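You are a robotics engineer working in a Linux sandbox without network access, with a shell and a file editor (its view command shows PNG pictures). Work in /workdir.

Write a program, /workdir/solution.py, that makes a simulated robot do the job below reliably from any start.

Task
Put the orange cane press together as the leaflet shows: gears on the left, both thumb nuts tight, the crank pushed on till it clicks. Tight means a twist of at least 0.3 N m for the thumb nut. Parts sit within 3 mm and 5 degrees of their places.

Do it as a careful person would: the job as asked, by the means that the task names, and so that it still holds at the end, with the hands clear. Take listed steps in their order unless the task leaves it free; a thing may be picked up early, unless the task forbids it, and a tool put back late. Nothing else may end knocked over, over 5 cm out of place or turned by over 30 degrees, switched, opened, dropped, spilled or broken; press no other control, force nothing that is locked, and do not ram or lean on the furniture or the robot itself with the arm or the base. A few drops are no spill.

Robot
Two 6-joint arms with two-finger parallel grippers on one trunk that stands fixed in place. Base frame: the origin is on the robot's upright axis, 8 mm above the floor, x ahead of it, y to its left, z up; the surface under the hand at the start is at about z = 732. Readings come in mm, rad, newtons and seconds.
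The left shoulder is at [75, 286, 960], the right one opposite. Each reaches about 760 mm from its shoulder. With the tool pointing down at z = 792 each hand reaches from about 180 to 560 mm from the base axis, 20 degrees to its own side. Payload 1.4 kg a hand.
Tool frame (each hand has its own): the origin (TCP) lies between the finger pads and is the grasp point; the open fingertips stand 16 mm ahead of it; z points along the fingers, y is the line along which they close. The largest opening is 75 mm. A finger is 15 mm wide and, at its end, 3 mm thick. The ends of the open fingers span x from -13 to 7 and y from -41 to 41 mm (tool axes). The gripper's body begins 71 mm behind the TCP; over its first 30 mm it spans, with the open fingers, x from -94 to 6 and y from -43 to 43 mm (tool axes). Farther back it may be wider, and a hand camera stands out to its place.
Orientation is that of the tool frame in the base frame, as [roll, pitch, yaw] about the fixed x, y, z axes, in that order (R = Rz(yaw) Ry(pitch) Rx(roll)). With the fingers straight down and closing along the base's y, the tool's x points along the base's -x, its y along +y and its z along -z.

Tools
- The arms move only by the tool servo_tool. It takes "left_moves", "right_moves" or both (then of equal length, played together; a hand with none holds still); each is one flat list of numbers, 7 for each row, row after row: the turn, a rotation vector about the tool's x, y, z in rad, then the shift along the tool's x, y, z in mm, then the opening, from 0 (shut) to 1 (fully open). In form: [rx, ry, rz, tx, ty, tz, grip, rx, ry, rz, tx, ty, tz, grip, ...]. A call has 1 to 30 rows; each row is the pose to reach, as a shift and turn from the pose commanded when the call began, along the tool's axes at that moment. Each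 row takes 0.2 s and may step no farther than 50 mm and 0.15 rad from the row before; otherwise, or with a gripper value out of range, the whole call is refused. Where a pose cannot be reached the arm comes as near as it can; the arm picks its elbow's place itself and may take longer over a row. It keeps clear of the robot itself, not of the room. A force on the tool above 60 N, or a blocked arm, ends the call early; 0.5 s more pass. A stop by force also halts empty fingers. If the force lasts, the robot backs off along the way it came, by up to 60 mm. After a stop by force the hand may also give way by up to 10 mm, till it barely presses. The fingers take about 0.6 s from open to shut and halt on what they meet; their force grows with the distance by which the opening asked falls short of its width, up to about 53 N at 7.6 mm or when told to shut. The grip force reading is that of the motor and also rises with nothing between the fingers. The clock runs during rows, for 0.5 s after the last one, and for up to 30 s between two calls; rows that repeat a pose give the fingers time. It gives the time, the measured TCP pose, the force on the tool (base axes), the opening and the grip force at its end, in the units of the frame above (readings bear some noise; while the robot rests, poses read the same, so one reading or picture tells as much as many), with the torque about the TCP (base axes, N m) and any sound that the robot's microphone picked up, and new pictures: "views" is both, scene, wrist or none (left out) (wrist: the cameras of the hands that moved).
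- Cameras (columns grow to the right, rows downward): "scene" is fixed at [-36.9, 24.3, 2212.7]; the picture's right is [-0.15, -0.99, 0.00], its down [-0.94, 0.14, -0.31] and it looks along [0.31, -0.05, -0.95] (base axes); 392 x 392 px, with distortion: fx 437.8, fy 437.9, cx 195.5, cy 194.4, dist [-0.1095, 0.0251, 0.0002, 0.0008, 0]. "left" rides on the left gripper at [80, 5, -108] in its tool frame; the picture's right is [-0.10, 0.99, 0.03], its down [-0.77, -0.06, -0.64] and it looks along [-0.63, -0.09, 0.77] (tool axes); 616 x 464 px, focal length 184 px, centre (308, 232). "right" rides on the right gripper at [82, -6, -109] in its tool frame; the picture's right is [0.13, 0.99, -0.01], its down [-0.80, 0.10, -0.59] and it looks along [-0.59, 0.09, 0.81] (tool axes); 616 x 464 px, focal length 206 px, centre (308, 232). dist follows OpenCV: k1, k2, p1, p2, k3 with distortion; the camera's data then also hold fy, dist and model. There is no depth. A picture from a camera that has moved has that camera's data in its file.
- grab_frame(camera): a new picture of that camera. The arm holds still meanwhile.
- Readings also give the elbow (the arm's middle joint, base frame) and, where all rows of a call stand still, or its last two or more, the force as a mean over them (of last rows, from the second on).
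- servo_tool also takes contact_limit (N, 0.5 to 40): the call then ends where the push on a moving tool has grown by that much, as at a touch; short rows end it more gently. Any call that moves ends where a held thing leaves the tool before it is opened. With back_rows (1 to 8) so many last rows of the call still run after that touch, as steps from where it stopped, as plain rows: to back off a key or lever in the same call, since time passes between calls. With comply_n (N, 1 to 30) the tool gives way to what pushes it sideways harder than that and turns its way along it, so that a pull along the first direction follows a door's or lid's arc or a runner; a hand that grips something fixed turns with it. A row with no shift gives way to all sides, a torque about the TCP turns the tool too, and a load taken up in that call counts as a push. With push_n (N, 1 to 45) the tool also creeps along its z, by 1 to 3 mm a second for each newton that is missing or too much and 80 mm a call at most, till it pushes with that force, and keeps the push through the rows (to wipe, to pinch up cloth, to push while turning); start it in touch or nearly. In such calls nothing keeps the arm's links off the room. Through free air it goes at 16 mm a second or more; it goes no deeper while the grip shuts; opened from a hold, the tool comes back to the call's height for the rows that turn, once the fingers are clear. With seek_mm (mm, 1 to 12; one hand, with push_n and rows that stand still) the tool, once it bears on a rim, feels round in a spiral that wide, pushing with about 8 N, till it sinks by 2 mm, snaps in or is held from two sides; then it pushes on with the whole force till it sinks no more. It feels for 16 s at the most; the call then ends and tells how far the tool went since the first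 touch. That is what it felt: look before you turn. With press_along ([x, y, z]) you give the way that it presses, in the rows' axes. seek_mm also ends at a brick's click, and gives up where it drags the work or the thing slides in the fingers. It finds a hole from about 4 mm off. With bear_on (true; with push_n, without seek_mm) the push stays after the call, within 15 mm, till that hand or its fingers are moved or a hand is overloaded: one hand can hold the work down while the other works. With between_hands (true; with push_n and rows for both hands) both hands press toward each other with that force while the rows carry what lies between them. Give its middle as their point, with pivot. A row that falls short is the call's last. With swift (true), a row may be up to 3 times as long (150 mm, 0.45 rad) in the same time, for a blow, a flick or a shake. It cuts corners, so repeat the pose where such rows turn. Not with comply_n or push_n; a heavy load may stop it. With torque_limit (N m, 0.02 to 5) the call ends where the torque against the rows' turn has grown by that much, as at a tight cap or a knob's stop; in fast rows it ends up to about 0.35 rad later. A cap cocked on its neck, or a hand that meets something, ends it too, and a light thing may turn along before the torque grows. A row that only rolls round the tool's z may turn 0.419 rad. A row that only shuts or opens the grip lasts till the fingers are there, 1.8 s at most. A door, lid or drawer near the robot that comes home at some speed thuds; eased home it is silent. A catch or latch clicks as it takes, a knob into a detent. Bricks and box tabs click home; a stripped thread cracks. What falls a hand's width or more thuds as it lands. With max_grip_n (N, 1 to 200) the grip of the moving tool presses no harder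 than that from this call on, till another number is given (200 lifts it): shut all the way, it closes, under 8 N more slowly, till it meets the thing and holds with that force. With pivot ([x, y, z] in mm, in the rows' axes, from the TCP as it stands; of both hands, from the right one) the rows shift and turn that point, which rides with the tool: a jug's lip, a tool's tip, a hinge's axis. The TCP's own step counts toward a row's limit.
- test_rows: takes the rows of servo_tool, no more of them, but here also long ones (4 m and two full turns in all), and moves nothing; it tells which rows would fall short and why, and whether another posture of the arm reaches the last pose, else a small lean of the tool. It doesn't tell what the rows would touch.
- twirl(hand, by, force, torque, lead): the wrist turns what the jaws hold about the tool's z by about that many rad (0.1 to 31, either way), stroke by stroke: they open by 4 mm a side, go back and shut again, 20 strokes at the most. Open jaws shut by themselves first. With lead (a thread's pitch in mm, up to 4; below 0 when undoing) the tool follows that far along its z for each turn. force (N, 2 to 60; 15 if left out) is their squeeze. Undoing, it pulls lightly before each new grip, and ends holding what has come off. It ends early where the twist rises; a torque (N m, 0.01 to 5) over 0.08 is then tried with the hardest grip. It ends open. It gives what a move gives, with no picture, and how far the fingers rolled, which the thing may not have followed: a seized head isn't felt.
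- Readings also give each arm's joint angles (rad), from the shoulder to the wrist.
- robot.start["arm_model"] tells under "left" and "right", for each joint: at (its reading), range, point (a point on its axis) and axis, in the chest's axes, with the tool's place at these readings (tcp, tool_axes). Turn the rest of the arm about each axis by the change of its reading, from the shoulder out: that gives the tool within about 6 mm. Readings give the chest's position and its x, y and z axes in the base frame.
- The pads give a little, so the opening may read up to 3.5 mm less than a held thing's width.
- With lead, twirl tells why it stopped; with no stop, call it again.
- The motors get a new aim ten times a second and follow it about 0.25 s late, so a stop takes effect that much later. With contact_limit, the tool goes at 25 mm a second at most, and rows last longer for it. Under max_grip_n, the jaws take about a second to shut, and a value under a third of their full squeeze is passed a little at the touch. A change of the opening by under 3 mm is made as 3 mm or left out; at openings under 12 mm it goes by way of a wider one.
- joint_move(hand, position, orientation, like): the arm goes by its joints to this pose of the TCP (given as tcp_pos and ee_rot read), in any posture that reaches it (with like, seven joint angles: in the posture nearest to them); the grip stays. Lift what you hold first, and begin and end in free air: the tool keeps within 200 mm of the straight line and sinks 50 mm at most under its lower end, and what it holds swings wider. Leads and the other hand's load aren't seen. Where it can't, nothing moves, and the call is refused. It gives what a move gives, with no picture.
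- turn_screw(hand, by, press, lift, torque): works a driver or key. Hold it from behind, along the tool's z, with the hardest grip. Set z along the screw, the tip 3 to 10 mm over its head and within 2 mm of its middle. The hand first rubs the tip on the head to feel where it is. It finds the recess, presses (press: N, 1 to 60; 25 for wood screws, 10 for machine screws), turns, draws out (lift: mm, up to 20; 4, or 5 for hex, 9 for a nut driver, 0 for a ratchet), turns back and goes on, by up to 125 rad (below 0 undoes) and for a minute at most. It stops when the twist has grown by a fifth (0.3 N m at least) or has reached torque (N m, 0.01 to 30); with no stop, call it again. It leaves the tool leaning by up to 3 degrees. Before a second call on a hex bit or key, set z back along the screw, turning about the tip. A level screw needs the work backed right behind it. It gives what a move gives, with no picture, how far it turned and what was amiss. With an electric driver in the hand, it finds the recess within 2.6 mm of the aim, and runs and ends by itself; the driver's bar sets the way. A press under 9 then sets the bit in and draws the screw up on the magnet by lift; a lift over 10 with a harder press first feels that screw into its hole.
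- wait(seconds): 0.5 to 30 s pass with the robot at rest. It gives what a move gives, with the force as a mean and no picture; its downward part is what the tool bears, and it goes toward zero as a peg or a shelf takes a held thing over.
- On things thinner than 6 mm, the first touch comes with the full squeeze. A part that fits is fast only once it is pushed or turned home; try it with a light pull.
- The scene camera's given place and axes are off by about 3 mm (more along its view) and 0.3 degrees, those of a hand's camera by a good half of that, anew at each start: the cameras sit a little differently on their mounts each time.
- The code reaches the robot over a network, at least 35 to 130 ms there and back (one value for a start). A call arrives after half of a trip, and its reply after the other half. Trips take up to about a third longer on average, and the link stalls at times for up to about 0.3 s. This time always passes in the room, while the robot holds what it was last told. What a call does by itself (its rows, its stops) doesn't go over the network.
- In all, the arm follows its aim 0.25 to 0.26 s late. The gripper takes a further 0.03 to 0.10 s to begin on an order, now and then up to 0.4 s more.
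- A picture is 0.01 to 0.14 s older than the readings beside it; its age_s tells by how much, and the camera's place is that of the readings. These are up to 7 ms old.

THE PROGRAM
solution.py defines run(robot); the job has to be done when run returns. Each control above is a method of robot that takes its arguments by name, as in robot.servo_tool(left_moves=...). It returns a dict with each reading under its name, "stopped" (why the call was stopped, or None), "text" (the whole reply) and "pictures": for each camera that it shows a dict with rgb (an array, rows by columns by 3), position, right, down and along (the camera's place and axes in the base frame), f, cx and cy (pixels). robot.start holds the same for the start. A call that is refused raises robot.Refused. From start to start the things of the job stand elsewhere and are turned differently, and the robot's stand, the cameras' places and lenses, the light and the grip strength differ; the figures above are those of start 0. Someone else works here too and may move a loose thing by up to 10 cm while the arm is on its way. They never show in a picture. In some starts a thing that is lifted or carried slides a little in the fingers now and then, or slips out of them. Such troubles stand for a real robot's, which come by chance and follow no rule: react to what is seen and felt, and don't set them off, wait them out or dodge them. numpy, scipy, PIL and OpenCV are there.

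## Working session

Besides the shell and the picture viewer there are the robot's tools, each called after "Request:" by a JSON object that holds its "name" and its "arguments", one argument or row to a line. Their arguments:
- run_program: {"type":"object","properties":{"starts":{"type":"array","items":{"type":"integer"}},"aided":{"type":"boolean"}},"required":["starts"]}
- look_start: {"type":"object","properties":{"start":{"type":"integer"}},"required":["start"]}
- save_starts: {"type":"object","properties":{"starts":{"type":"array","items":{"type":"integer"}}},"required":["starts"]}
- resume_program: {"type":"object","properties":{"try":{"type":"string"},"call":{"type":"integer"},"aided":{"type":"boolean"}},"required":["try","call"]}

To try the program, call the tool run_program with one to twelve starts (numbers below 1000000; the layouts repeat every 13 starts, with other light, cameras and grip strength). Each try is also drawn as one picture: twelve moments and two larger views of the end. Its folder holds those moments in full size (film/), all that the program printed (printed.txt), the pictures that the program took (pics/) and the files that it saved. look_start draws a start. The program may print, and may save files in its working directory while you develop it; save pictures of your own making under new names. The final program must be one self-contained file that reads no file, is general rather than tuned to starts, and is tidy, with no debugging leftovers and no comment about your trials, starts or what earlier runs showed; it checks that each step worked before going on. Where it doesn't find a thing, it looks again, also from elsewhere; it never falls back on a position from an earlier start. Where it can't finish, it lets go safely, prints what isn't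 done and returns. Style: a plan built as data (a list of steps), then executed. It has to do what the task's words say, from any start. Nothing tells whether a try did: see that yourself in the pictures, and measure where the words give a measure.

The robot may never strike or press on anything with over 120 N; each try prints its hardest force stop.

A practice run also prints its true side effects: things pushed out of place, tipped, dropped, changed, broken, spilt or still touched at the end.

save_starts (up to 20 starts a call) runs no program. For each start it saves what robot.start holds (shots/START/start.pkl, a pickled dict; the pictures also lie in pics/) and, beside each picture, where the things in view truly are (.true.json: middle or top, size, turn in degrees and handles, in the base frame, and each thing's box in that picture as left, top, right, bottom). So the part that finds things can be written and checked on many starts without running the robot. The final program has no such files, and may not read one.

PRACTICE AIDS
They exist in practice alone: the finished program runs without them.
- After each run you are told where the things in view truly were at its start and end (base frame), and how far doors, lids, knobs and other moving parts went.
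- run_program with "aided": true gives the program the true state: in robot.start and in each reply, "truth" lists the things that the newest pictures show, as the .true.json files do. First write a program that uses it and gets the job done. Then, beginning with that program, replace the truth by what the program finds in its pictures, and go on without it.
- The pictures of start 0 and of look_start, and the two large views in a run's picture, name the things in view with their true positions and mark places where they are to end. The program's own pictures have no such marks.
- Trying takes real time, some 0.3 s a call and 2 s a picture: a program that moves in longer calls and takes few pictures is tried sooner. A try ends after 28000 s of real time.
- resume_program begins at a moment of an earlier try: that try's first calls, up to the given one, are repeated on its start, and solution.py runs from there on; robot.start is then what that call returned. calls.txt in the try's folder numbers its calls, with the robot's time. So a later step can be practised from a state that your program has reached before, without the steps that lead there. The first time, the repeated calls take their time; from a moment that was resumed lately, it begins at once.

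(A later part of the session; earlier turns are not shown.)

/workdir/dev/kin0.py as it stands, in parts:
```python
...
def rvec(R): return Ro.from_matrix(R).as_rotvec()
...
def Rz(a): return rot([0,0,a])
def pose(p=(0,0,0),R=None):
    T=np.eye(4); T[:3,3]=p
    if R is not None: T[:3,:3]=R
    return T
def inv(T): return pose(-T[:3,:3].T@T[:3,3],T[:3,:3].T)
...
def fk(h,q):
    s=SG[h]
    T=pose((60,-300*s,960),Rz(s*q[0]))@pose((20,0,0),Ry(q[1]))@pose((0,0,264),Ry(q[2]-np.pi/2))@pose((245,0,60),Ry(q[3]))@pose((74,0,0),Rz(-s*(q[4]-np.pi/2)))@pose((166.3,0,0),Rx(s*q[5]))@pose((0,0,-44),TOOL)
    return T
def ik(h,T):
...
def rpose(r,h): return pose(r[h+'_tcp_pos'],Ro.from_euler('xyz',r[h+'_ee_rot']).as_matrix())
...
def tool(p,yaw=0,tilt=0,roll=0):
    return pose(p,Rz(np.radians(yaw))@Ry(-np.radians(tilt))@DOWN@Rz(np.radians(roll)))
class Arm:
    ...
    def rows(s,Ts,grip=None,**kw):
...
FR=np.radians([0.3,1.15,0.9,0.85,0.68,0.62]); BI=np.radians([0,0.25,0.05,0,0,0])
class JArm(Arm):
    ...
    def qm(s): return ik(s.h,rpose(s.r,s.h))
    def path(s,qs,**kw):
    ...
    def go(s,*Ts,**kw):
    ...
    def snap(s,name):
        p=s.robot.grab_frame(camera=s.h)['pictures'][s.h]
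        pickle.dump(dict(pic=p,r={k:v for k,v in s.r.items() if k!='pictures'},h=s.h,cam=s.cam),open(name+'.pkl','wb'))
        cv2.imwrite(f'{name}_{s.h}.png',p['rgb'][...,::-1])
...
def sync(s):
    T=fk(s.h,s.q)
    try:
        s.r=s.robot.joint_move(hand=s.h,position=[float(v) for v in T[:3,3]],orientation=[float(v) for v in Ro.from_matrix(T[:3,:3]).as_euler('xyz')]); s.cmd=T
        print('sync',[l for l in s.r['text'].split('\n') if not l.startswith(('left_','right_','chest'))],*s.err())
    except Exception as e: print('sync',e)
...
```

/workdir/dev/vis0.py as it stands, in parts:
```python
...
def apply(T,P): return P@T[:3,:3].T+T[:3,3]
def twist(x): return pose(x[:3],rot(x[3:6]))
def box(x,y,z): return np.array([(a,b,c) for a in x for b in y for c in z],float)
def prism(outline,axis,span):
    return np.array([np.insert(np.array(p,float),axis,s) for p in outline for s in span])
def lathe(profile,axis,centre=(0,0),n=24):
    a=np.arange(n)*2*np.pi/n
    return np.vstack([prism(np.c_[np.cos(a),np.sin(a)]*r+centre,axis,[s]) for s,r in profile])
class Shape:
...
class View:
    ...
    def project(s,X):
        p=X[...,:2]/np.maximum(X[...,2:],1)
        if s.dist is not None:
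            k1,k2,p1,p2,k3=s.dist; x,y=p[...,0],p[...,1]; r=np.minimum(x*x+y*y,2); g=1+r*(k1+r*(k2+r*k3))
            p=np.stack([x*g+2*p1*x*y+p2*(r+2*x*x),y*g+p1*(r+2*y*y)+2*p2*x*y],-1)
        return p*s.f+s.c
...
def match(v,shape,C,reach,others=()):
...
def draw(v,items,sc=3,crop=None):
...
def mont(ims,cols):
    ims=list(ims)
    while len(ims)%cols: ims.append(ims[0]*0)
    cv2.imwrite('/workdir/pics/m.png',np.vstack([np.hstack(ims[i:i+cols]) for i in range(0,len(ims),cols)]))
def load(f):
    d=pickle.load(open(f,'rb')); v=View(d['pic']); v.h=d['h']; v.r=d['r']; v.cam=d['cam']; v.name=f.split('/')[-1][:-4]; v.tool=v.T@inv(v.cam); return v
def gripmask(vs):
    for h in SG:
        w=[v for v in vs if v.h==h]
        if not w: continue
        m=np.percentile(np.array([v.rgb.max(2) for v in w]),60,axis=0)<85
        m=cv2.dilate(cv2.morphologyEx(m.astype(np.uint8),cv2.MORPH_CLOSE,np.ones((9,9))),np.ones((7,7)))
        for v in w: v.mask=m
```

```bash
cd /workdir/dev; cat >> vis0.py <<'EOF'
from scipy.spatial import cKDTree
def dshape(make,p,free):
    S=make(**p); out=[]
    key=lambda S: np.c_[S.P,3*(S.N1+S.N2)]
    for k in free:
        S2=make(**{**p,k:p[k]+0.05}); j=cKDTree(key(S2)).query(key(S))[1]; d=(S2.P[j]-S.P)/0.05
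        t=S.D/np.linalg.norm(S.D,axis=1,keepdims=True); d-=t*(d*t).sum(1,keepdims=True); d[np.linalg.norm(d,axis=1)>3]=0; out.append(d)
    return S,out
def bundle(make,p,free,vs,reaches,sig=(10,10,10,.1,.1,.1),psig=5,others=lambda v:()):
    """v.C = camera_from_object, refined together with the shape's parameters."""
    for v in vs:
        if not hasattr(v,'x'): v.x=np.zeros(6); v.C0=v.C
    for reach in reaches:
        S,dP=dshape(make,p,free); n=len(free); N=n+6*len(vs); H=np.zeros((N,N)); g=np.zeros(N); tot=[]
        for j,v in enumerate(vs):
            i,uv,nr,d,w=match(v,S,v.C,reach,others(v))
            Js=[(v.project(apply(v.C,S.P[i]+.01*D[i]))-uv)/.01 for D in dP]+[(v.project(apply(v.C0@twist(v.x+e*1e-4),S.P[i]))-uv)/1e-4 for e in np.eye(6)]
            J=np.array([(a*nr).sum(1) for a in Js]).T; w=w/(1+(d/(reach*.3))**2)/(.15*reach+.2)**2
            ix=np.r_[np.arange(n),n+6*j+np.arange(6)]; H[np.ix_(ix,ix)]+=J.T@(J*w[:,None]); g[ix]+=J.T@(w*d); v.rms=np.sqrt((w*d*d).sum()/(w.sum()+1e-9)); v.n=len(i)
            H[ix[n:],ix[n:]]+=1/np.array(sig)**2; g[ix[n:]]-=v.x/np.array(sig)**2
        H[range(n),range(n)]+=1/psig**2
        dx=np.linalg.solve(H,g)
        for a,k in enumerate(free): p[k]+=float(np.clip(dx[a],-1,1))
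        for j,v in enumerate(vs): v.x=v.x+dx[n+6*j:n+6*j+6]; v.C=v.C0@twist(v.x)
    print({k:round(p[k],2) for k in free},'rms',np.mean([v.rms for v in vs]).round(3))
    return make(**p)
def scaled(T,s): return T@np.diag([s,s,s,1.])
EOF
cat > fr1.py <<'EOF'
from vis0 import *
def frame(bx,by,bh,yo,yi,xi,xo,top,slot,xf,zf,sx,sh,sr,cx,cz,r0,r1,ry,rh,tx,ty,tr,th):
    S=[box((-bx,bx),(-by,by),(0,bh))]
    for b in(-1,1):
        Y=(b*yi,b*yo)
        S.append(prism([(-xf,bh),(xf,bh),(xo,slot),(-xo,slot)],1,Y))
        for a in (-1,1):
            S.append(prism([(a*xi,slot),(a*xo,slot),(a*xo,top),(a*(xi+cx),top),(a*xi,top-cz)],1,Y))
        S.append(lathe([(top,sr),(sh,sr)],2,(-b*sx,b*(yi+yo)/2),12))
        S.append(box((b*r0,b*r1),(-ry,ry),(bh,rh)))
    return Shape(S,3)
if __name__=='__main__':
    p=dict(bx=71,by=100,bh=10,yo=65.5,yi=50.5,xi=14.5,xo=41.5,top=146,slot=44,xf=53.5,zf=44,sx=29,sh=172,sr=4,cx=1.5,cz=3,r0=57,r1=62,ry=24,rh=14,tx=58,ty=87,tr=7,th=14)
    vs=[load(f) for f in sorted(glob.glob('../runs/009_start43/f*.pkl'))]; gripmask(vs)
    F=scaled(pose([355.6,59.4,740],Rz(-.012)),0.945)
    for v in vs: v.C=inv(v.T)@F
    bundle(frame,p,[],vs,[14,14,12,12,10,10,8,8,6,6,4,4,3,3],sig=(5,5,5,.04,.04,.04))
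    S=bundle(frame,p,'bx bh yo yi xi xo top slot xf sx sh sr cx r0 r1 ry rh'.split(),vs,[3,3,3,2,2,2,1.5,1.5,1.5])
    for v in vs:
        E=inv(v.tool)@F@np.linalg.inv(v.C)@inv(v.cam); print(v.name,v.h,v.n,round(v.rms,2),E[:3,3],np.degrees(rvec(E[:3,:3])),np.degrees(ik(v.h,v.tool)).round())
    mont([draw(v,[(S,v.C)],3,470) for v in vs[::3]+[vs[14]]],4)
    pickle.dump([(v.h,v.tool,v.cam,v.C,v.rms,v.n) for v in vs],open('fr1.pkl','wb'))
EOF
time python3 fr1.py
```

```text
{} rms 0.509
{'bx': 71.88, 'bh': 10.31, 'yo': 65.72, 'yi': 50.57, 'xi': 14.69, 'xo': 41.77, 'top': 148.11, 'slot': 44.72, 'xf': 54.9, 'sx': 29.11, 'sh': 173.33, 'sr': 4.01, 'cx': 1.61, 'r0': 58.42, 'r1': 61.98, 'ry': 28.75, 'rh': 15.16} rms 0.327
f00 left 1157 0.3 [-1.5   0.67 -0.63] [ 0.8 -0.1 -2.3] [34. 28. 67. 82. 93. 34.]
f01 left 722 0.31 [-0.84  1.52  0.91] [ 0.26  0.36 -2.29] [ 36.  19.  86.  55. 104.  33.]
f02 left 240 0.32 [-0.63  2.52  1.96] [ 0.38  0.22 -1.74] [ 39.  10. 107.  27. 117.  30.]
f03 left 1157 0.32 [-0.45 -0.57  0.06] [ 0.75 -0.36 -2.14] [28. 21. 84. 71. 92. 28.]
f04 left 713 0.36 [-0.51  1.85  1.23] [ 0.41  0.2  -2.29] [ 31.   9. 104.  41. 105.  28.]
f05 left 245 0.32 [-0.42  1.82  2.02] [ 0.26  0.22 -1.7 ] [ 34.   1. 122.  14. 115.  24.]
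f06 left 770 0.32 [-0.79 -0.51 -0.72] [ 0.04 -0.44 -1.68] [ 30.   1. 117.  23.  84.  -8.]
f07 left 658 0.31 [-1.3  -1.73 -1.34] [-0.46 -0.71 -1.6 ] [ 27.   5. 111.  38.  59. -46.]
f08 left 1095 0.3 [ 1.01 -0.44  0.57] [ 0.04 -1.03 -2.18] [ 36.  21.  84.  68.  83. -43.]
f09 left 600 0.31 [ 1.31  0.2  -0.43] [-0.31 -0.43 -2.02] [ 37.  15.  92.  51.  70. -39.]
f10 left 792 0.31 [-0.32 -1.84 -2.72] [-0.57 -0.85 -1.65] [ 16.  -0. 115.  42.  51. -55.]
f11 left 1001 0.29 [ 0.35 -1.64 -0.08] [-0.9  -0.8  -2.18] [ 34.  14.  93.  72.  70. -85.]
f12 left 954 0.28 [-1.34 -2.02 -2.32] [-0.91 -0.94 -1.4 ] [  3.   1. 111.  58.  51. -74.]
f13 left 893 0.32 [-1.29 -1.33 -2.24] [-0.81 -1.   -1.52] [  3.   5. 122.  44.  51. -74.]
f14 left 757 0.29 [-2.04 -0.31 -2.84] [-0.63 -0.44 -1.37] [  0.  11. 130.  31.  46. -76.]
f15 left 816 0.28 [-0.42 -0.13 -2.7 ] [-0.5  -0.52 -1.56] [  7.  -8. 150.   3.  61. -33.]
f16 left 1102 0.29 [ 0.84 -0.35 -3.11] [-0.11 -1.17 -2.11] [ 13.   0. 102.  60.  81. -26.]
f17 left 634 0.29 [-2.79  0.82  0.9 ] [ 0.33  0.66 -2.47] [ 29.  19.  87.  67. 109.  68.]
f18 left 941 0.28 [-1.28 -0.97 -0.13] [ 0.38  0.69 -2.03] [25. 16. 88. 77. 95. 90.]
f19 right 743 0.27 [ 1.87 -7.47  1.  ] [0.78 2.4  2.44] [ 51.  52.  32.  80. 109.  48.]
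f20 right 284 0.52 [ 0.51 -0.15  3.23] [ 1.59  0.67 -0.2 ] [ 54.  37.  69.  46. 124.  44.]
f21 right 721 0.35 [ 2.78 -6.44  1.88] [0.55 2.31 2.21] [ 47.  33.  72.  55. 112.  44.]
f22 right 219 0.38 [-1.02 -6.89 -2.43] [-0.79  1.4   1.42] [ 51.  24.  92.  28. 126.  39.]
f23 right 754 0.31 [10.39 -5.21 -0.9 ] [-1.03  2.65  2.65] [48. 22. 93. 26. 96.  7.]
f24 right 711 0.37 [  0.61   0.05 -10.42] [-1.72  5.32  3.76] [ 45.  22.  91.  34.  69. -28.]
f25 right 500 0.41 [ 10.52  -0.2  -22.67] [-1.39 -1.37  3.09] [ 52.  40.  55.  58.  76. -25.]
f26 right 810 0.4 [  3.73   0.37 -10.95] [-2.04  3.12  4.12] [ 38.  12. 103.  28.  62. -32.]
f27 right 1029 0.5 [ 7.52 -1.59  3.44] [-3.09 -1.01 -0.38] [ 51.  38.  58.  77.  71. -68.]
f28 right 1037 0.28 [ 8.8  -0.17 -7.4 ] [-2.39  0.77  4.06] [ 29.   6. 108.  39.  61. -43.]
f29 right 1002 0.33 [ 8.92 -0.53 -8.5 ] [-2.35  0.7   4.2 ] [ 29.  10. 117.  26.  60. -43.]
f30 right 858 0.29 [ 8.95 -1.24 -8.67] [-2.33  0.78  4.28] [ 28.  15. 128.   8.  57. -42.]
f31 right 849 0.27 [10.   -6.67 -4.35] [-1.69  2.54  3.19] [ 39.   5. 139.  -8.  82.  -8.]
f32 right 1131 0.27 [ 5.86 -3.46 -4.83] [-1.45  1.94  2.92] [37. 14. 87. 59. 89. -3.]
real	0m11.230s
user	0m17.442s
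sys	0m0.463s
```

View /workdir/pics/m.png

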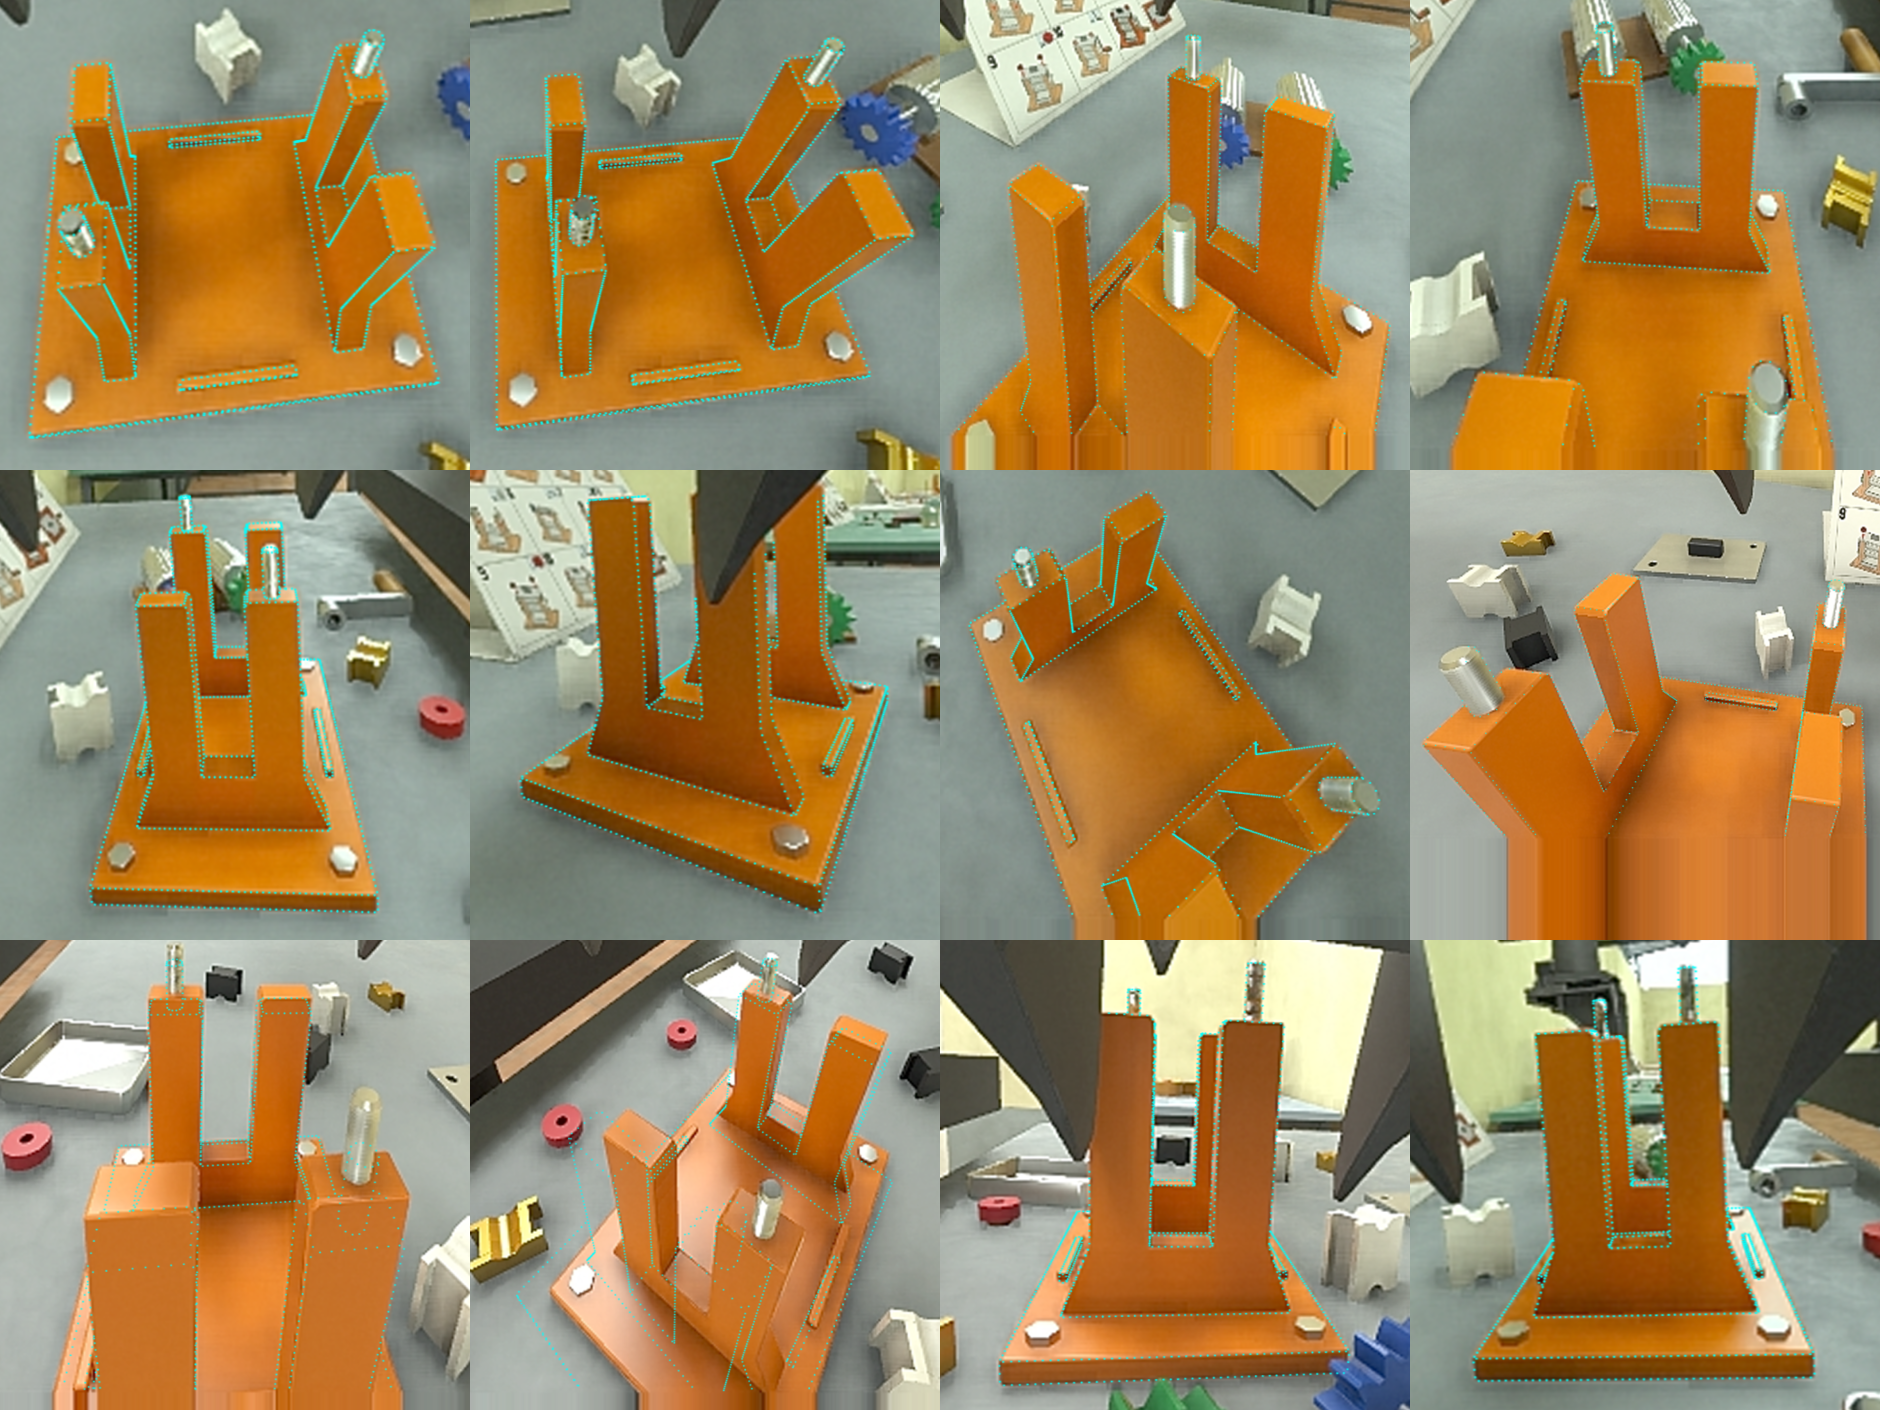

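```bash
cd /workdir/dev; cat > cal0.py <<'EOF'
from vis0 import *
from scipy.optimize import least_squares
D=pickle.load(open('fr1.pkl','rb'))
good=[i for i in range(33) if i not in (20,22,24,25,26,27)]
D=[D[i] for i in good]
def grav(q):
    a=q[1]; b=q[1]+q[2]-np.pi/2; c=b+q[3]; k=np.sin(q[4])
    t4=0.08*np.cos(c)*(0.074+0.06*k)/0.08*10*1.0
    t3=t4+(0.245*np.cos(b)+0.06*np.sin(b))*18
    t2=t3+0.264*np.sin(a)*32
    return np.array([0,t2,t3,t4,0,0])/8
def res(x,use):
    F=scaled(pose(x[:3],Rz(x[3])),x[4]); o=[]
    for h,T,cam,C,rms,n in D:
        y=x[5:].reshape(2,-1)[int(h=='right')]*use; q=ik(h,T)
        Tt=fk(h,q+y[:6]+y[12:18]*grav(q))@twist(y[6:12])
        M=F@np.linalg.inv(C); M[:3,:3]/=np.linalg.norm(M[:3,0])
        E=inv(Tt)@M@inv(cam); o+=[*E[:3,3]/1,*np.degrees(rvec(E[:3,:3]))/.25]
    return np.r_[o,(x[5:].reshape(2,-1)/([.03]*6+[3]*3+[.05]*3+[.03]*6)).ravel()]
for name,use in [('offs',[1]*6+[0]*12),('mount',[0]*6+[1]*6+[0]*6),('offs+tr',[1]*9+[0]*9),('offs+mount',[1]*12+[0]*6),('all',[1]*18)]:
    s=least_squares(res,np.r_[355.6,59.4,740,0,.945,np.zeros(36)],args=(np.array(use),),x_scale='jac')
    r=s.fun[:-36].reshape(-1,6)*[1,1,1,.25,.25,.25]
    print(name,s.x[:4],s.x[4].round(4),r[:19].std(0),r[19:].std(0)); print(s.x[5:].reshape(2,-1)*([57.3]*6+[1]*3+[57.3]*9))
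print(r)
EOF
python3 cal0.py
```

```text
offs [353.72  60.59 740.01  -0.03] 0.9379 [1.11 1.4  1.   0.19 0.24 0.15] [1.08 2.02 1.29 0.04 0.25 0.11]
[[-0.54 -0.43  0.89 -0.81 -0.87  0.77  0.    0.    0.    0.   -0.   -0.   -0.   -0.    0.   -0.    0.    0.  ]
 [-1.15  0.3  -0.25  2.33 -1.4   2.7   0.    0.    0.    0.    0.    0.    0.    0.    0.    0.    0.    0.  ]]
mount [355.82  60.85 745.06  -0.02] 0.9279 [1.89 1.19 1.4  0.46 0.57 0.28] [2.08 3.1  3.06 1.17 0.8  0.72]
[[ 0.   -0.   -0.    0.   -0.   -0.   -3.04  0.28  0.43  0.22 -0.33 -1.36 -0.    0.   -0.    0.   -0.    0.  ]
 [ 0.    0.    0.    0.   -0.    0.    3.26 -1.64 -2.21 -0.88  1.74  3.77  0.    0.    0.    0.    0.    0.  ]]
offs+tr [354.19  56.16 739.72  -0.03] 0.9426 [0.87 0.76 0.87 0.17 0.24 0.16] [0.58 1.23 1.06 0.06 0.28 0.12]
[[-0.1  -0.19  0.11 -0.31 -0.83  0.9  -0.43 -0.4   1.69  0.    0.   -0.   -0.   -0.    0.    0.    0.    0.  ]
 [-1.6   0.62 -0.04  1.87 -1.49  2.57  2.45 -0.62 -6.17  0.    0.    0.    0.    0.    0.    0.    0.    0.  ]]
offs+mount [355.77  56.78 738.67  -0.03] 0.9447 [0.83 0.72 0.87 0.15 0.23 0.16] [0.71 1.26 0.79 0.09 0.2  0.12]
[[-0.33 -0.1   0.06 -0.4  -0.82  0.42 -0.17 -0.86  1.82 -0.01  0.05 -0.57  0.    0.   -0.    0.    0.    0.  ]
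 [-1.66  1.1  -0.61  2.   -1.13  0.83  2.75  1.29 -6.32 -0.65 -0.06  1.41  0.    0.    0.    0.    0.    0.  ]]
all [354.17  57.25 739.81  -0.03] 0.9387 [0.67 0.5  0.73 0.16 0.22 0.16] [0.56 1.2  0.75 0.06 0.2  0.13]
[[-0.19 -0.94 -0.48 -0.52 -0.74  0.47 -0.61 -0.9   2.78  0.01  0.02 -0.69  0.    0.6   1.57  1.86 -0.   -0.  ]
 [-1.35  0.43 -0.74  1.85 -1.06  0.86  2.04  1.03 -4.9  -0.59 -0.03  1.67  0.    0.37  0.73  1.68  0.    0.  ]]
[[-0.18  0.64 -0.7   0.04 -0.22 -0.12]
 [ 0.48  0.31  0.09 -0.11  0.15 -0.15]
 [ 0.72  0.47  0.64  0.33  0.02  0.25]
 [ 0.09 -0.89 -0.03 -0.04 -0.34  0.04]
 [ 0.17  0.26  0.9   0.09  0.12 -0.17]
 [ 0.75 -0.43  1.52  0.22  0.17  0.25]
 [-0.88 -1.08  0.43 -0.03 -0.05  0.22]
 [-0.78 -0.71  0.21 -0.1   0.06  0.13]
 [-0.04  0.12  0.47 -0.07 -0.24 -0.08]
 [ 1.17  0.43  0.38 -0.24  0.24 -0.08]
 [ 0.66 -0.24 -0.77  0.01 -0.03 -0.09]
 [ 0.39 -0.29  0.5  -0.14 -0.02 -0.26]
 [-0.81 -0.26 -0.19 -0.04 -0.1   0.16]
 [-0.73 -0.02 -0.27  0.1  -0.14  0.01]
 [-0.88  0.13 -0.73  0.39  0.41 -0.  ]
 [ 0.72  0.78 -0.77 -0.1   0.37 -0.03]
 [-0.84  0.2  -1.8  -0.24 -0.42 -0.07]
 [-0.6   0.4   0.06  0.01  0.1  -0.22]
 [ 0.54  0.08  0.38 -0.07 -0.08  0.18]
 [-0.06 -0.72 -0.42  0.02  0.04  0.22]
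 [-0.04  0.17  0.92 -0.01 -0.08  0.12]
 [ 1.28  1.37  0.74 -0.06  0.   -0.09]
 [-0.11  0.68  0.17  0.03 -0.01 -0.08]
 [-0.34  0.2  -1.1   0.06 -0.07  0.06]
 [-0.41 -0.54 -1.19 -0.03  0.09  0.06]
 [ 0.49 -2.49  0.51 -0.11  0.4  -0.09]
 [-0.58  1.44 -0.17  0.1  -0.38 -0.19]]
```

```bash
cd /workdir; cat > solution.py <<'EOF'
import sys,time; sys.path.insert(0,'/workdir/dev')
from kin0 import *
def run(robot):
    t0=time.time(); print(time.ctime())
    A=JArm(robot,'right'); rng=np.random.default_rng(0); h='right'
    def rnd(): return tool(np.array([430,-300,920])+rng.uniform(-25,25,3),rng.uniform(-10,10),25+rng.uniform(-5,5))
    def rep(tag,T): print(tag,f"{A.r['clock']:.1f}",rpose(A.r,h)[:3,3]-T[:3,3],np.degrees(A.qm()-ik(h,T)))
    for k in range(3):
        T=rnd(); A.q=ik(h,T); A.sync()
    for amp,n,hold in [(1.6,10,1),(2.5,14,1),(1.6,8,2)]:
        for k in range(5):
            T=rnd(); A.go(T); q=A.q
            Ts=[fk(h,q+FR*a*(-1)**j) for j,a in enumerate(np.linspace(amp,0.6,n)) for _ in range(hold)]+[T]
            try: A.rows(Ts,swift=True)
            except Exception as e: print(e); break
            rep(f'dither {amp} {n} {hold}',T); A.off*=0
    print(time.time()-t0,A.r['clock'])
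EOF
```

```text
(no output)
```

Request:
{"name": "run_program", "arguments": {
  "starts": [43,17,30],
  "aided": true
}}

```text
start 43: the program ran to its end; ended at 75 s after 33 calls; force stops 0; side effects: none; picture: runs/010_start43/film.png
truly, at the start (base frame, mm): juice pan middle [250.0, 247.0, 751.0], turned -103.0 degrees; brass bearing middle [562.0, 362.0, 750.0], turned -164.0 degrees; brass bearing middle [245.0, -30.0, 750.0], turned 150.0 degrees; white bearing middle [459.0, 44.0, 762.0], turned -64.0 degrees; white bearing middle [475.0, 311.0, 762.0], turned 11.0 degrees; black bearing middle [370.0, 389.0, 756.0], turned -112.0 degrees; black bearing middle [437.0, 242.0, 756.0], turned -43.0 degrees; green gear roller middle [361.0, -184.0, 771.0], turned -90.0 degrees; blue gear roller middle [432.0, -172.0, 771.0], turned -104.0 degrees; top plate middle [588.0, 159.0, 754.0], turned -86.0 degrees; thumb nut middle [233.0, 161.0, 748.0], turned -133.0 degrees; thumb nut middle [215.0, 37.0, 748.0], turned -88.0 degrees; press crank middle [226.0, -142.0, 751.0], turned -178.0 degrees; roller rest middle [396.0, -178.0, 749.0], turned -70.0 degrees; press leaflet middle [684.0, -200.0, 873.0], turned -85.0 degrees
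truly, at the end (base frame, mm): juice pan middle [250.0, 247.0, 751.0], turned -103.0 degrees; brass bearing middle [562.0, 362.0, 750.0], turned -164.0 degrees; brass bearing middle [245.0, -30.0, 750.0], turned 150.0 degrees; white bearing middle [459.0, 44.0, 762.0], turned -64.0 degrees; white bearing middle [475.0, 311.0, 762.0], turned 11.0 degrees; black bearing middle [370.0, 389.0, 756.0], turned -112.0 degrees; black bearing middle [437.0, 242.0, 756.0], turned -43.0 degrees; green gear roller middle [361.0, -184.0, 771.0], turned -90.0 degrees; blue gear roller middle [432.0, -172.0, 771.0], turned -104.0 degrees; top plate middle [588.0, 159.0, 754.0], turned -86.0 degrees; thumb nut middle [233.0, 161.0, 748.0], turned -133.0 degrees; thumb nut middle [215.0, 37.0, 748.0], turned -88.0 degrees; press crank middle [226.0, -142.0, 751.0], turned -178.0 degrees; roller rest middle [396.0, -178.0, 749.0], turned -70.0 degrees; press leaflet middle [684.0, -200.0, 873.0], turned -85.0 degrees
Mon Jan  4 11:21:58 2027
sync ['clock: 1.0'] [-9.75  3.41 -3.45] [0.22 3.33 1.93] [ 0.31  0.74 -0.97  3.46 -0.88 -1.34]
sync ['clock: 1.9'] [ 3.46 -3.13 -8.17] [-0.18 -0.16 -2.1 ] [-0.08  1.04  0.73 -1.91  1.15  1.58]
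sync ['clock: 2.7'] [ 1.31  2.26 -6.97] [ 0.07 -0.1   1.6 ] [ 0.17  0.48  1.12 -1.75 -0.67 -1.25]
dither 1.6 10 1 6.8 [-2.78  0.24 -3.17] [ 0.09  0.02  0.6  -0.1   0.1   0.2 ]
dither 1.6 10 1 11.1 [-2.82  0.39 -2.93] [0.06 0.09 0.42 0.15 0.08 0.07]
dither 1.6 10 1 15.3 [-2.58 -1.36 -4.24] [-0.14  0.34  0.36  0.19  0.13  0.09]
dither 1.6 10 1 19.4 [-3.32 -0.05 -5.15] [ 0.04  0.33  0.61 -0.11  0.14  0.04]
dither 1.6 10 1 23.6 [-0.91 -1.29 -1.17] [-0.19  0.17 -0.01  0.22 -0.04 -0.31]
dither 2.5 14 1 28.5 [-1.78 -0.19 -3.12] [ 0.04  0.14  0.46 -0.17  0.14 -0.11]
dither 2.5 14 1 33.5 [-3.41 -0.76 -2.36] [-0.06 -0.01  0.35  0.4   0.19  0.16]
dither 2.5 14 1 38.5 [-4.35  0.23 -4.82] [ 0.1  -0.01  0.94 -0.06  0.18 -0.05]
dither 2.5 14 1 43.4 [-3.01  0.08 -2.82] [ 0.03 -0.07  0.65 -0.05  0.03 -0.03]
dither 2.5 14 1 48.4 [-3.03  0.07 -5.14] [ 0.07  0.47  0.45 -0.01  0.21  0.12]
dither 1.6 8 2 53.7 [-1.6   0.12 -3.21] [ 0.03  0.33  0.2   0.12 -0.01 -0.26]
dither 1.6 8 2 59.1 [-2.96 -1.56 -4.32] [-0.22  0.28  0.47  0.08 -0.05 -0.13]
dither 1.6 8 2 64.5 [-1.86 -0.21 -2.85] [-0.   -0.04  0.63 -0.28  0.03 -0.12]
dither 1.6 8 2 69.8 [-1.29  1.43 -2.07] [0.21 0.28 0.01 0.25 0.05 0.18]
dither 1.6 8 2 75.2 [-0.72 -1.06 -2.1 ] [-0.15  0.18  0.19 -0.06 -0.02 -0.1 ]
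44.61335635185242 75.2

start 17: the program ran to its end; ended at 75 s after 33 calls; force stops 0; side effects: none; picture: runs/010_start17/film.png
truly, at the start (base frame, mm): juice pan middle [250.0, 247.0, 751.0], turned -103.0 degrees; brass bearing middle [562.0, 362.0, 750.0], turned -164.0 degrees; brass bearing middle [245.0, -30.0, 750.0], turned 150.0 degrees; white bearing middle [459.0, 44.0, 762.0], turned -64.0 degrees; white bearing middle [475.0, 311.0, 762.0], turned 11.0 degrees; black bearing middle [370.0, 389.0, 756.0], turned -112.0 degrees; black bearing middle [437.0, 242.0, 756.0], turned -43.0 degrees; green gear roller middle [361.0, -184.0, 771.0], turned -90.0 degrees; blue gear roller middle [432.0, -172.0, 771.0], turned -104.0 degrees; top plate middle [588.0, 159.0, 754.0], turned -86.0 degrees; thumb nut middle [233.0, 161.0, 748.0], turned -133.0 degrees; thumb nut middle [215.0, 37.0, 748.0], turned -88.0 degrees; press crank middle [226.0, -142.0, 751.0], turned -178.0 degrees; roller rest middle [396.0, -178.0, 749.0], turned -70.0 degrees; press leaflet middle [684.0, -200.0, 873.0], turned -85.0 degrees
truly, at the end (base frame, mm): juice pan middle [250.0, 247.0, 751.0], turned -103.0 degrees; brass bearing middle [562.0, 362.0, 750.0], turned -164.0 degrees; brass bearing middle [245.0, -30.0, 750.0], turned 150.0 degrees; white bearing middle [459.0, 44.0, 762.0], turned -64.0 degrees; white bearing middle [475.0, 311.0, 762.0], turned 11.0 degrees; black bearing middle [370.0, 389.0, 756.0], turned -112.0 degrees; black bearing middle [437.0, 242.0, 756.0], turned -43.0 degrees; green gear roller middle [361.0, -184.0, 771.0], turned -90.0 degrees; blue gear roller middle [432.0, -172.0, 771.0], turned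 -104.0 degrees; top plate middle [588.0, 159.0, 754.0], turned -86.0 degrees; thumb nut middle [233.0, 161.0, 748.0], turned -133.0 degrees; thumb nut middle [215.0, 37.0, 748.0], turned -88.0 degrees; press crank middle [226.0, -142.0, 751.0], turned -178.0 degrees; roller rest middle [396.0, -178.0, 749.0], turned -70.0 degrees; press leaflet middle [684.0, -200.0, 873.0], turned -85.0 degrees
Mon Jan  4 11:22:00 2027
sync ['clock: 1.0'] [-8.55  3.71 -3.05] [0.34 3.43 1.87] [ 0.25  1.02 -1.42  3.75 -1.05 -1.34]
sync ['clock: 1.9'] [ 2.36 -3.73 -8.77] [-0.08 -0.04 -2.1 ] [-0.26  0.93  0.9  -1.91  0.98  1.58]
sync ['clock: 2.7'] [ 1.91  2.56 -4.67] [ 0.15 -0.23  1.71] [ 0.17  0.37  0.72 -1.41 -0.84 -1.37]
dither 1.6 10 1 6.9 [-2.78 -1.26 -3.87] [-0.18  0.23  0.48  0.04  0.01  0.07]
dither 1.6 10 1 11.1 [-0.62 -0.21 -2.73] [0.01 0.45 0.01 0.07 0.11 0.02]
dither 1.6 10 1 15.2 [-0.88 -0.96 -4.14] [-0.11  0.61  0.07  0.1   0.05 -0.09]
dither 1.6 10 1 19.4 [-2.32 -0.05 -4.25] [ 0.01  0.57  0.07  0.33  0.03 -0.1 ]
dither 1.6 10 1 23.6 [-0.41  0.31 -2.37] [ 0.06  0.47 -0.11  0.19  0.06  0.12]
dither 2.5 14 1 28.6 [-3.38 -0.19 -2.62] [-0.01 -0.08  0.58  0.11  0.09  0.06]
dither 2.5 14 1 33.5 [-2.61  0.74 -5.16] [ 0.19  0.17  0.84 -0.43  0.27  0.27]
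dither 2.5 14 1 38.5 [-3.05 -0.57 -4.92] [-0.06  0.32  0.54  0.06  0.11  0.07]
dither 2.5 14 1 43.5 [-2.51  0.08 -1.22] [-0.02 -0.04  0.24  0.32 -0.06  0.08]
dither 2.5 14 1 48.5 [-2.03  0.07 -4.04] [ 0.02  0.33  0.44 -0.19  0.09  0.18]
dither 1.6 8 2 53.9 [-0.8   0.02 -0.41] [-0.1   0.06 -0.03  0.22 -0.25 -0.12]
dither 1.6 8 2 59.3 [-2.96 -1.06 -0.12] [-0.14 -0.24  0.19  0.53 -0.06 -0.2 ]
dither 1.6 8 2 64.7 [-1.06 -0.21 -0.35] [-0.01  0.24 -0.32  0.62  0.04 -0.04]
dither 1.6 8 2 70.0 [-0.69  0.73 -2.47] [ 0.12  0.29  0.13 -0.05  0.02 -0.01]
dither 1.6 8 2 75.4 [ 0.78 -0.16  0.3 ] [-0.01  0.42 -0.65  0.55  0.07  0.08]
44.976165533065796 75.4

start 30: the program ran to its end; ended at 75 s after 33 calls; force stops 0; side effects: none; picture: runs/010_start30/film.png
truly, at the start (base frame, mm): juice pan middle [250.0, 247.0, 751.0], turned -103.0 degrees; brass bearing middle [245.0, -30.0, 750.0], turned 150.0 degrees; white bearing middle [459.0, 44.0, 762.0], turned -64.0 degrees; white bearing middle [475.0, 311.0, 762.0], turned 11.0 degrees; black bearing middle [370.0, 389.0, 756.0], turned -112.0 degrees; black bearing middle [437.0, 242.0, 756.0], turned -43.0 degrees; green gear roller middle [361.0, -184.0, 771.0], turned -90.0 degrees; blue gear roller middle [432.0, -172.0, 771.0], turned -104.0 degrees; top plate middle [588.0, 159.0, 754.0], turned -86.0 degrees; thumb nut middle [233.0, 161.0, 748.0], turned -133.0 degrees; thumb nut middle [215.0, 37.0, 748.0], turned -88.0 degrees; press crank middle [226.0, -142.0, 751.0], turned -178.0 degrees; roller rest middle [396.0, -178.0, 749.0], turned -70.0 degrees; press leaflet middle [684.0, -200.0, 873.0], turned -85.0 degrees
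truly, at the end (base frame, mm): juice pan middle [250.0, 247.0, 751.0], turned -103.0 degrees; brass bearing middle [245.0, -30.0, 750.0], turned 150.0 degrees; white bearing middle [459.0, 44.0, 762.0], turned -64.0 degrees; white bearing middle [475.0, 311.0, 762.0], turned 11.0 degrees; black bearing middle [370.0, 389.0, 756.0], turned -112.0 degrees; black bearing middle [437.0, 242.0, 756.0], turned -43.0 degrees; green gear roller middle [361.0, -184.0, 771.0], turned -90.0 degrees; blue gear roller middle [432.0, -172.0, 771.0], turned -104.0 degrees; top plate middle [588.0, 159.0, 754.0], turned -86.0 degrees; thumb nut middle [233.0, 161.0, 748.0], turned -133.0 degrees; thumb nut middle [215.0, 37.0, 748.0], turned -88.0 degrees; press crank middle [226.0, -142.0, 751.0], turned -178.0 degrees; roller rest middle [396.0, -178.0, 749.0], turned -70.0 degrees; press leaflet middle [684.0, -200.0, 873.0], turned -85.0 degrees
Mon Jan  4 11:22:00 2027
sync ['clock: 1.0'] [-8.55  3.91 -3.35] [0.3  3.2  1.87] [ 0.31  0.8  -1.14  3.35 -0.94 -1.34]
sync ['clock: 1.8'] [ 2.96 -4.23 -7.87] [-0.08 -0.16 -2.21] [-0.37  0.93  0.73 -1.79  0.98  1.58]
sync ['clock: 2.6'] [ 1.11  2.36 -6.87] [-0.01 -0.21  1.74] [ 0.17  0.37  1.24 -1.81 -0.67 -1.37]
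dither 1.6 10 1 6.8 [-2.48 -0.36 -3.67] [-0.02  0.2   0.49 -0.05  0.09  0.21]
dither 1.6 10 1 10.9 [-1.42  0.49 -3.03] [ 0.13  0.1   0.52 -0.32  0.15  0.04]
dither 1.6 10 1 15.0 [-1.58  0.04 -3.94] [ 0.12  0.32  0.39 -0.1   0.21  0.01]
dither 1.6 10 1 19.2 [-2.22  0.45 -4.05] [ 0.12  0.34  0.38 -0.06  0.19  0.17]
dither 1.6 10 1 23.3 [-2.11  0.61 -0.67] [ 0.13 -0.02  0.07  0.42  0.12  0.14]
dither 2.5 14 1 28.2 [-2.88  0.81 -2.32] [0.22 0.01 0.4  0.21 0.3  0.26]
dither 2.5 14 1 33.2 [-1.71  1.14 -1.46] [0.19 0.05 0.15 0.25 0.17 0.37]
dither 2.5 14 1 38.1 [-2.05 -0.27 -2.82] [ 0.05  0.27  0.17  0.26  0.2  -0.05]
dither 2.5 14 1 43.0 [-4.71  0.08 -3.32] [ 0.01 -0.07  0.69  0.3  -0.01 -0.04]
dither 2.5 14 1 48.1 [-3.13 -0.13 -2.94] [ 0.02  0.12  0.41  0.17  0.09 -0.14]
dither 1.6 8 2 53.5 [-1.9   0.72 -1.51] [0.15 0.01 0.26 0.16 0.15 0.16]
dither 1.6 8 2 58.9 [ 1.64 -1.06 -0.82] [-0.16  0.53 -0.5   0.17 -0.02 -0.15]
dither 1.6 8 2 64.2 [-0.66 -0.51 -1.05] [-0.04  0.25 -0.14  0.31  0.07 -0.06]
dither 1.6 8 2 69.5 [-0.49  0.73 -2.27] [ 0.16  0.21  0.2  -0.17  0.11 -0.01]
dither 1.6 8 2 74.9 [ 1.38 -0.26 -0.9 ] [-0.05  0.39 -0.27 -0.04 -0.01 -0.03]
44.69651913642883 74.9
```

```bash
cd /workdir; for r in $(ls -d runs/* | tail -3); do cat $r/printed.txt; done
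```

```text
Mon Jan  4 11:22:00 2027
sync ['clock: 1.0'] [-8.55  3.71 -3.05] [0.34 3.43 1.87] [ 0.25  1.02 -1.42  3.75 -1.05 -1.34]
sync ['clock: 1.9'] [ 2.36 -3.73 -8.77] [-0.08 -0.04 -2.1 ] [-0.26  0.93  0.9  -1.91  0.98  1.58]
sync ['clock: 2.7'] [ 1.91  2.56 -4.67] [ 0.15 -0.23  1.71] [ 0.17  0.37  0.72 -1.41 -0.84 -1.37]
dither 1.6 10 1 6.9 [-2.78 -1.26 -3.87] [-0.18  0.23  0.48  0.04  0.01  0.07]
dither 1.6 10 1 11.1 [-0.62 -0.21 -2.73] [0.01 0.45 0.01 0.07 0.11 0.02]
dither 1.6 10 1 15.2 [-0.88 -0.96 -4.14] [-0.11  0.61  0.07  0.1   0.05 -0.09]
dither 1.6 10 1 19.4 [-2.32 -0.05 -4.25] [ 0.01  0.57  0.07  0.33  0.03 -0.1 ]
dither 1.6 10 1 23.6 [-0.41  0.31 -2.37] [ 0.06  0.47 -0.11  0.19  0.06  0.12]
dither 2.5 14 1 28.6 [-3.38 -0.19 -2.62] [-0.01 -0.08  0.58  0.11  0.09  0.06]
dither 2.5 14 1 33.5 [-2.61  0.74 -5.16] [ 0.19  0.17  0.84 -0.43  0.27  0.27]
dither 2.5 14 1 38.5 [-3.05 -0.57 -4.92] [-0.06  0.32  0.54  0.06  0.11  0.07]
dither 2.5 14 1 43.5 [-2.51  0.08 -1.22] [-0.02 -0.04  0.24  0.32 -0.06  0.08]
dither 2.5 14 1 48.5 [-2.03  0.07 -4.04] [ 0.02  0.33  0.44 -0.19  0.09  0.18]
dither 1.6 8 2 53.9 [-0.8   0.02 -0.41] [-0.1   0.06 -0.03  0.22 -0.25 -0.12]
dither 1.6 8 2 59.3 [-2.96 -1.06 -0.12] [-0.14 -0.24  0.19  0.53 -0.06 -0.2 ]
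dither 1.6 8 2 64.7 [-1.06 -0.21 -0.35] [-0.01  0.24 -0.32  0.62  0.04 -0.04]
dither 1.6 8 2 70.0 [-0.69  0.73 -2.47] [ 0.12  0.29  0.13 -0.05  0.02 -0.01]
dither 1.6 8 2 75.4 [ 0.78 -0.16  0.3 ] [-0.01  0.42 -0.65  0.55  0.07  0.08]
44.976165533065796 75.4
Mon Jan  4 11:22:00 2027
sync ['clock: 1.0'] [-8.55  3.91 -3.35] [0.3  3.2  1.87] [ 0.31  0.8  -1.14  3.35 -0.94 -1.34]
sync ['clock: 1.8'] [ 2.96 -4.23 -7.87] [-0.08 -0.16 -2.21] [-0.37  0.93  0.73 -1.79  0.98  1.58]
sync ['clock: 2.6'] [ 1.11  2.36 -6.87] [-0.01 -0.21  1.74] [ 0.17  0.37  1.24 -1.81 -0.67 -1.37]
dither 1.6 10 1 6.8 [-2.48 -0.36 -3.67] [-0.02  0.2   0.49 -0.05  0.09  0.21]
dither 1.6 10 1 10.9 [-1.42  0.49 -3.03] [ 0.13  0.1   0.52 -0.32  0.15  0.04]
dither 1.6 10 1 15.0 [-1.58  0.04 -3.94] [ 0.12  0.32  0.39 -0.1   0.21  0.01]
dither 1.6 10 1 19.2 [-2.22  0.45 -4.05] [ 0.12  0.34  0.38 -0.06  0.19  0.17]
dither 1.6 10 1 23.3 [-2.11  0.61 -0.67] [ 0.13 -0.02  0.07  0.42  0.12  0.14]
dither 2.5 14 1 28.2 [-2.88  0.81 -2.32] [0.22 0.01 0.4  0.21 0.3  0.26]
dither 2.5 14 1 33.2 [-1.71  1.14 -1.46] [0.19 0.05 0.15 0.25 0.17 0.37]
dither 2.5 14 1 38.1 [-2.05 -0.27 -2.82] [ 0.05  0.27  0.17  0.26  0.2  -0.05]
dither 2.5 14 1 43.0 [-4.71  0.08 -3.32] [ 0.01 -0.07  0.69  0.3  -0.01 -0.04]
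dither 2.5 14 1 48.1 [-3.13 -0.13 -2.94] [ 0.02  0.12  0.41  0.17  0.09 -0.14]
dither 1.6 8 2 53.5 [-1.9   0.72 -1.51] [0.15 0.01 0.26 0.16 0.15 0.16]
dither 1.6 8 2 58.9 [ 1.64 -1.06 -0.82] [-0.16  0.53 -0.5   0.17 -0.02 -0.15]
dither 1.6 8 2 64.2 [-0.66 -0.51 -1.05] [-0.04  0.25 -0.14  0.31  0.07 -0.06]
dither 1.6 8 2 69.5 [-0.49  0.73 -2.27] [ 0.16  0.21  0.2  -0.17  0.11 -0.01]
dither 1.6 8 2 74.9 [ 1.38 -0.26 -0.9 ] [-0.05  0.39 -0.27 -0.04 -0.01 -0.03]
44.69651913642883 74.9
Mon Jan  4 11:21:58 2027
sync ['clock: 1.0'] [-9.75  3.41 -3.45] [0.22 3.33 1.93] [ 0.31  0.74 -0.97  3.46 -0.88 -1.34]
sync ['clock: 1.9'] [ 3.46 -3.13 -8.17] [-0.18 -0.16 -2.1 ] [-0.08  1.04  0.73 -1.91  1.15  1.58]
sync ['clock: 2.7'] [ 1.31  2.26 -6.97] [ 0.07 -0.1   1.6 ] [ 0.17  0.48  1.12 -1.75 -0.67 -1.25]
dither 1.6 10 1 6.8 [-2.78  0.24 -3.17] [ 0.09  0.02  0.6  -0.1   0.1   0.2 ]
dither 1.6 10 1 11.1 [-2.82  0.39 -2.93] [0.06 0.09 0.42 0.15 0.08 0.07]
dither 1.6 10 1 15.3 [-2.58 -1.36 -4.24] [-0.14  0.34  0.36  0.19  0.13  0.09]
dither 1.6 10 1 19.4 [-3.32 -0.05 -5.15] [ 0.04  0.33  0.61 -0.11  0.14  0.04]
dither 1.6 10 1 23.6 [-0.91 -1.29 -1.17] [-0.19  0.17 -0.01  0.22 -0.04 -0.31]
dither 2.5 14 1 28.5 [-1.78 -0.19 -3.12] [ 0.04  0.14  0.46 -0.17  0.14 -0.11]
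dither 2.5 14 1 33.5 [-3.41 -0.76 -2.36] [-0.06 -0.01  0.35  0.4   0.19  0.16]
dither 2.5 14 1 38.5 [-4.35  0.23 -4.82] [ 0.1  -0.01  0.94 -0.06  0.18 -0.05]
dither 2.5 14 1 43.4 [-3.01  0.08 -2.82] [ 0.03 -0.07  0.65 -0.05  0.03 -0.03]
dither 2.5 14 1 48.4 [-3.03  0.07 -5.14] [ 0.07  0.47  0.45 -0.01  0.21  0.12]
dither 1.6 8 2 53.7 [-1.6   0.12 -3.21] [ 0.03  0.33  0.2   0.12 -0.01 -0.26]
dither 1.6 8 2 59.1 [-2.96 -1.56 -4.32] [-0.22  0.28  0.47  0.08 -0.05 -0.13]
dither 1.6 8 2 64.5 [-1.86 -0.21 -2.85] [-0.   -0.04  0.63 -0.28  0.03 -0.12]
dither 1.6 8 2 69.8 [-1.29  1.43 -2.07] [0.21 0.28 0.01 0.25 0.05 0.18]
dither 1.6 8 2 75.2 [-0.72 -1.06 -2.1 ] [-0.15  0.18  0.19 -0.06 -0.02 -0.1 ]
44.61335635185242 75.2
```

```bash
cd /workdir; cat > solution.py <<'EOF'
import sys,time; sys.path.insert(0,'/workdir/dev')
from kin0 import *
sys.stdout=open('log.txt','w',buffering=1)
def run(robot):
    R=JArm(robot,'right'); L=JArm(robot,'left')
    L.go(tool((380,230,1030),-50,45))
    R.go(tool((350,-200,930),0,0))
    L.go(tool((360,-40,1060),-80,62))
    n=0
    for yaw,g in [(0,1),(0,0),(0,.35),(50,.35),(90,.35),(90,1),(90,0),(125,1),(-45,1),(-90,1),(-90,0)]:
        R.go(tool((350,-200,930),yaw,0),grip=g); R.r=L.r=robot.wait(seconds=0.7); L.snap(f'g{n:02d}'); R.snap(f'o{n:02d}'); n+=1
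    for g in (0,.3,.6,1):
        L.rows([L.cmd]*5,grip=g); L.snap(f'p{n:02d}'); n+=1; print(g,L.r['left_gripper_width'],L.r['left_finger_force'])
EOF
```

```text
(no output)
```

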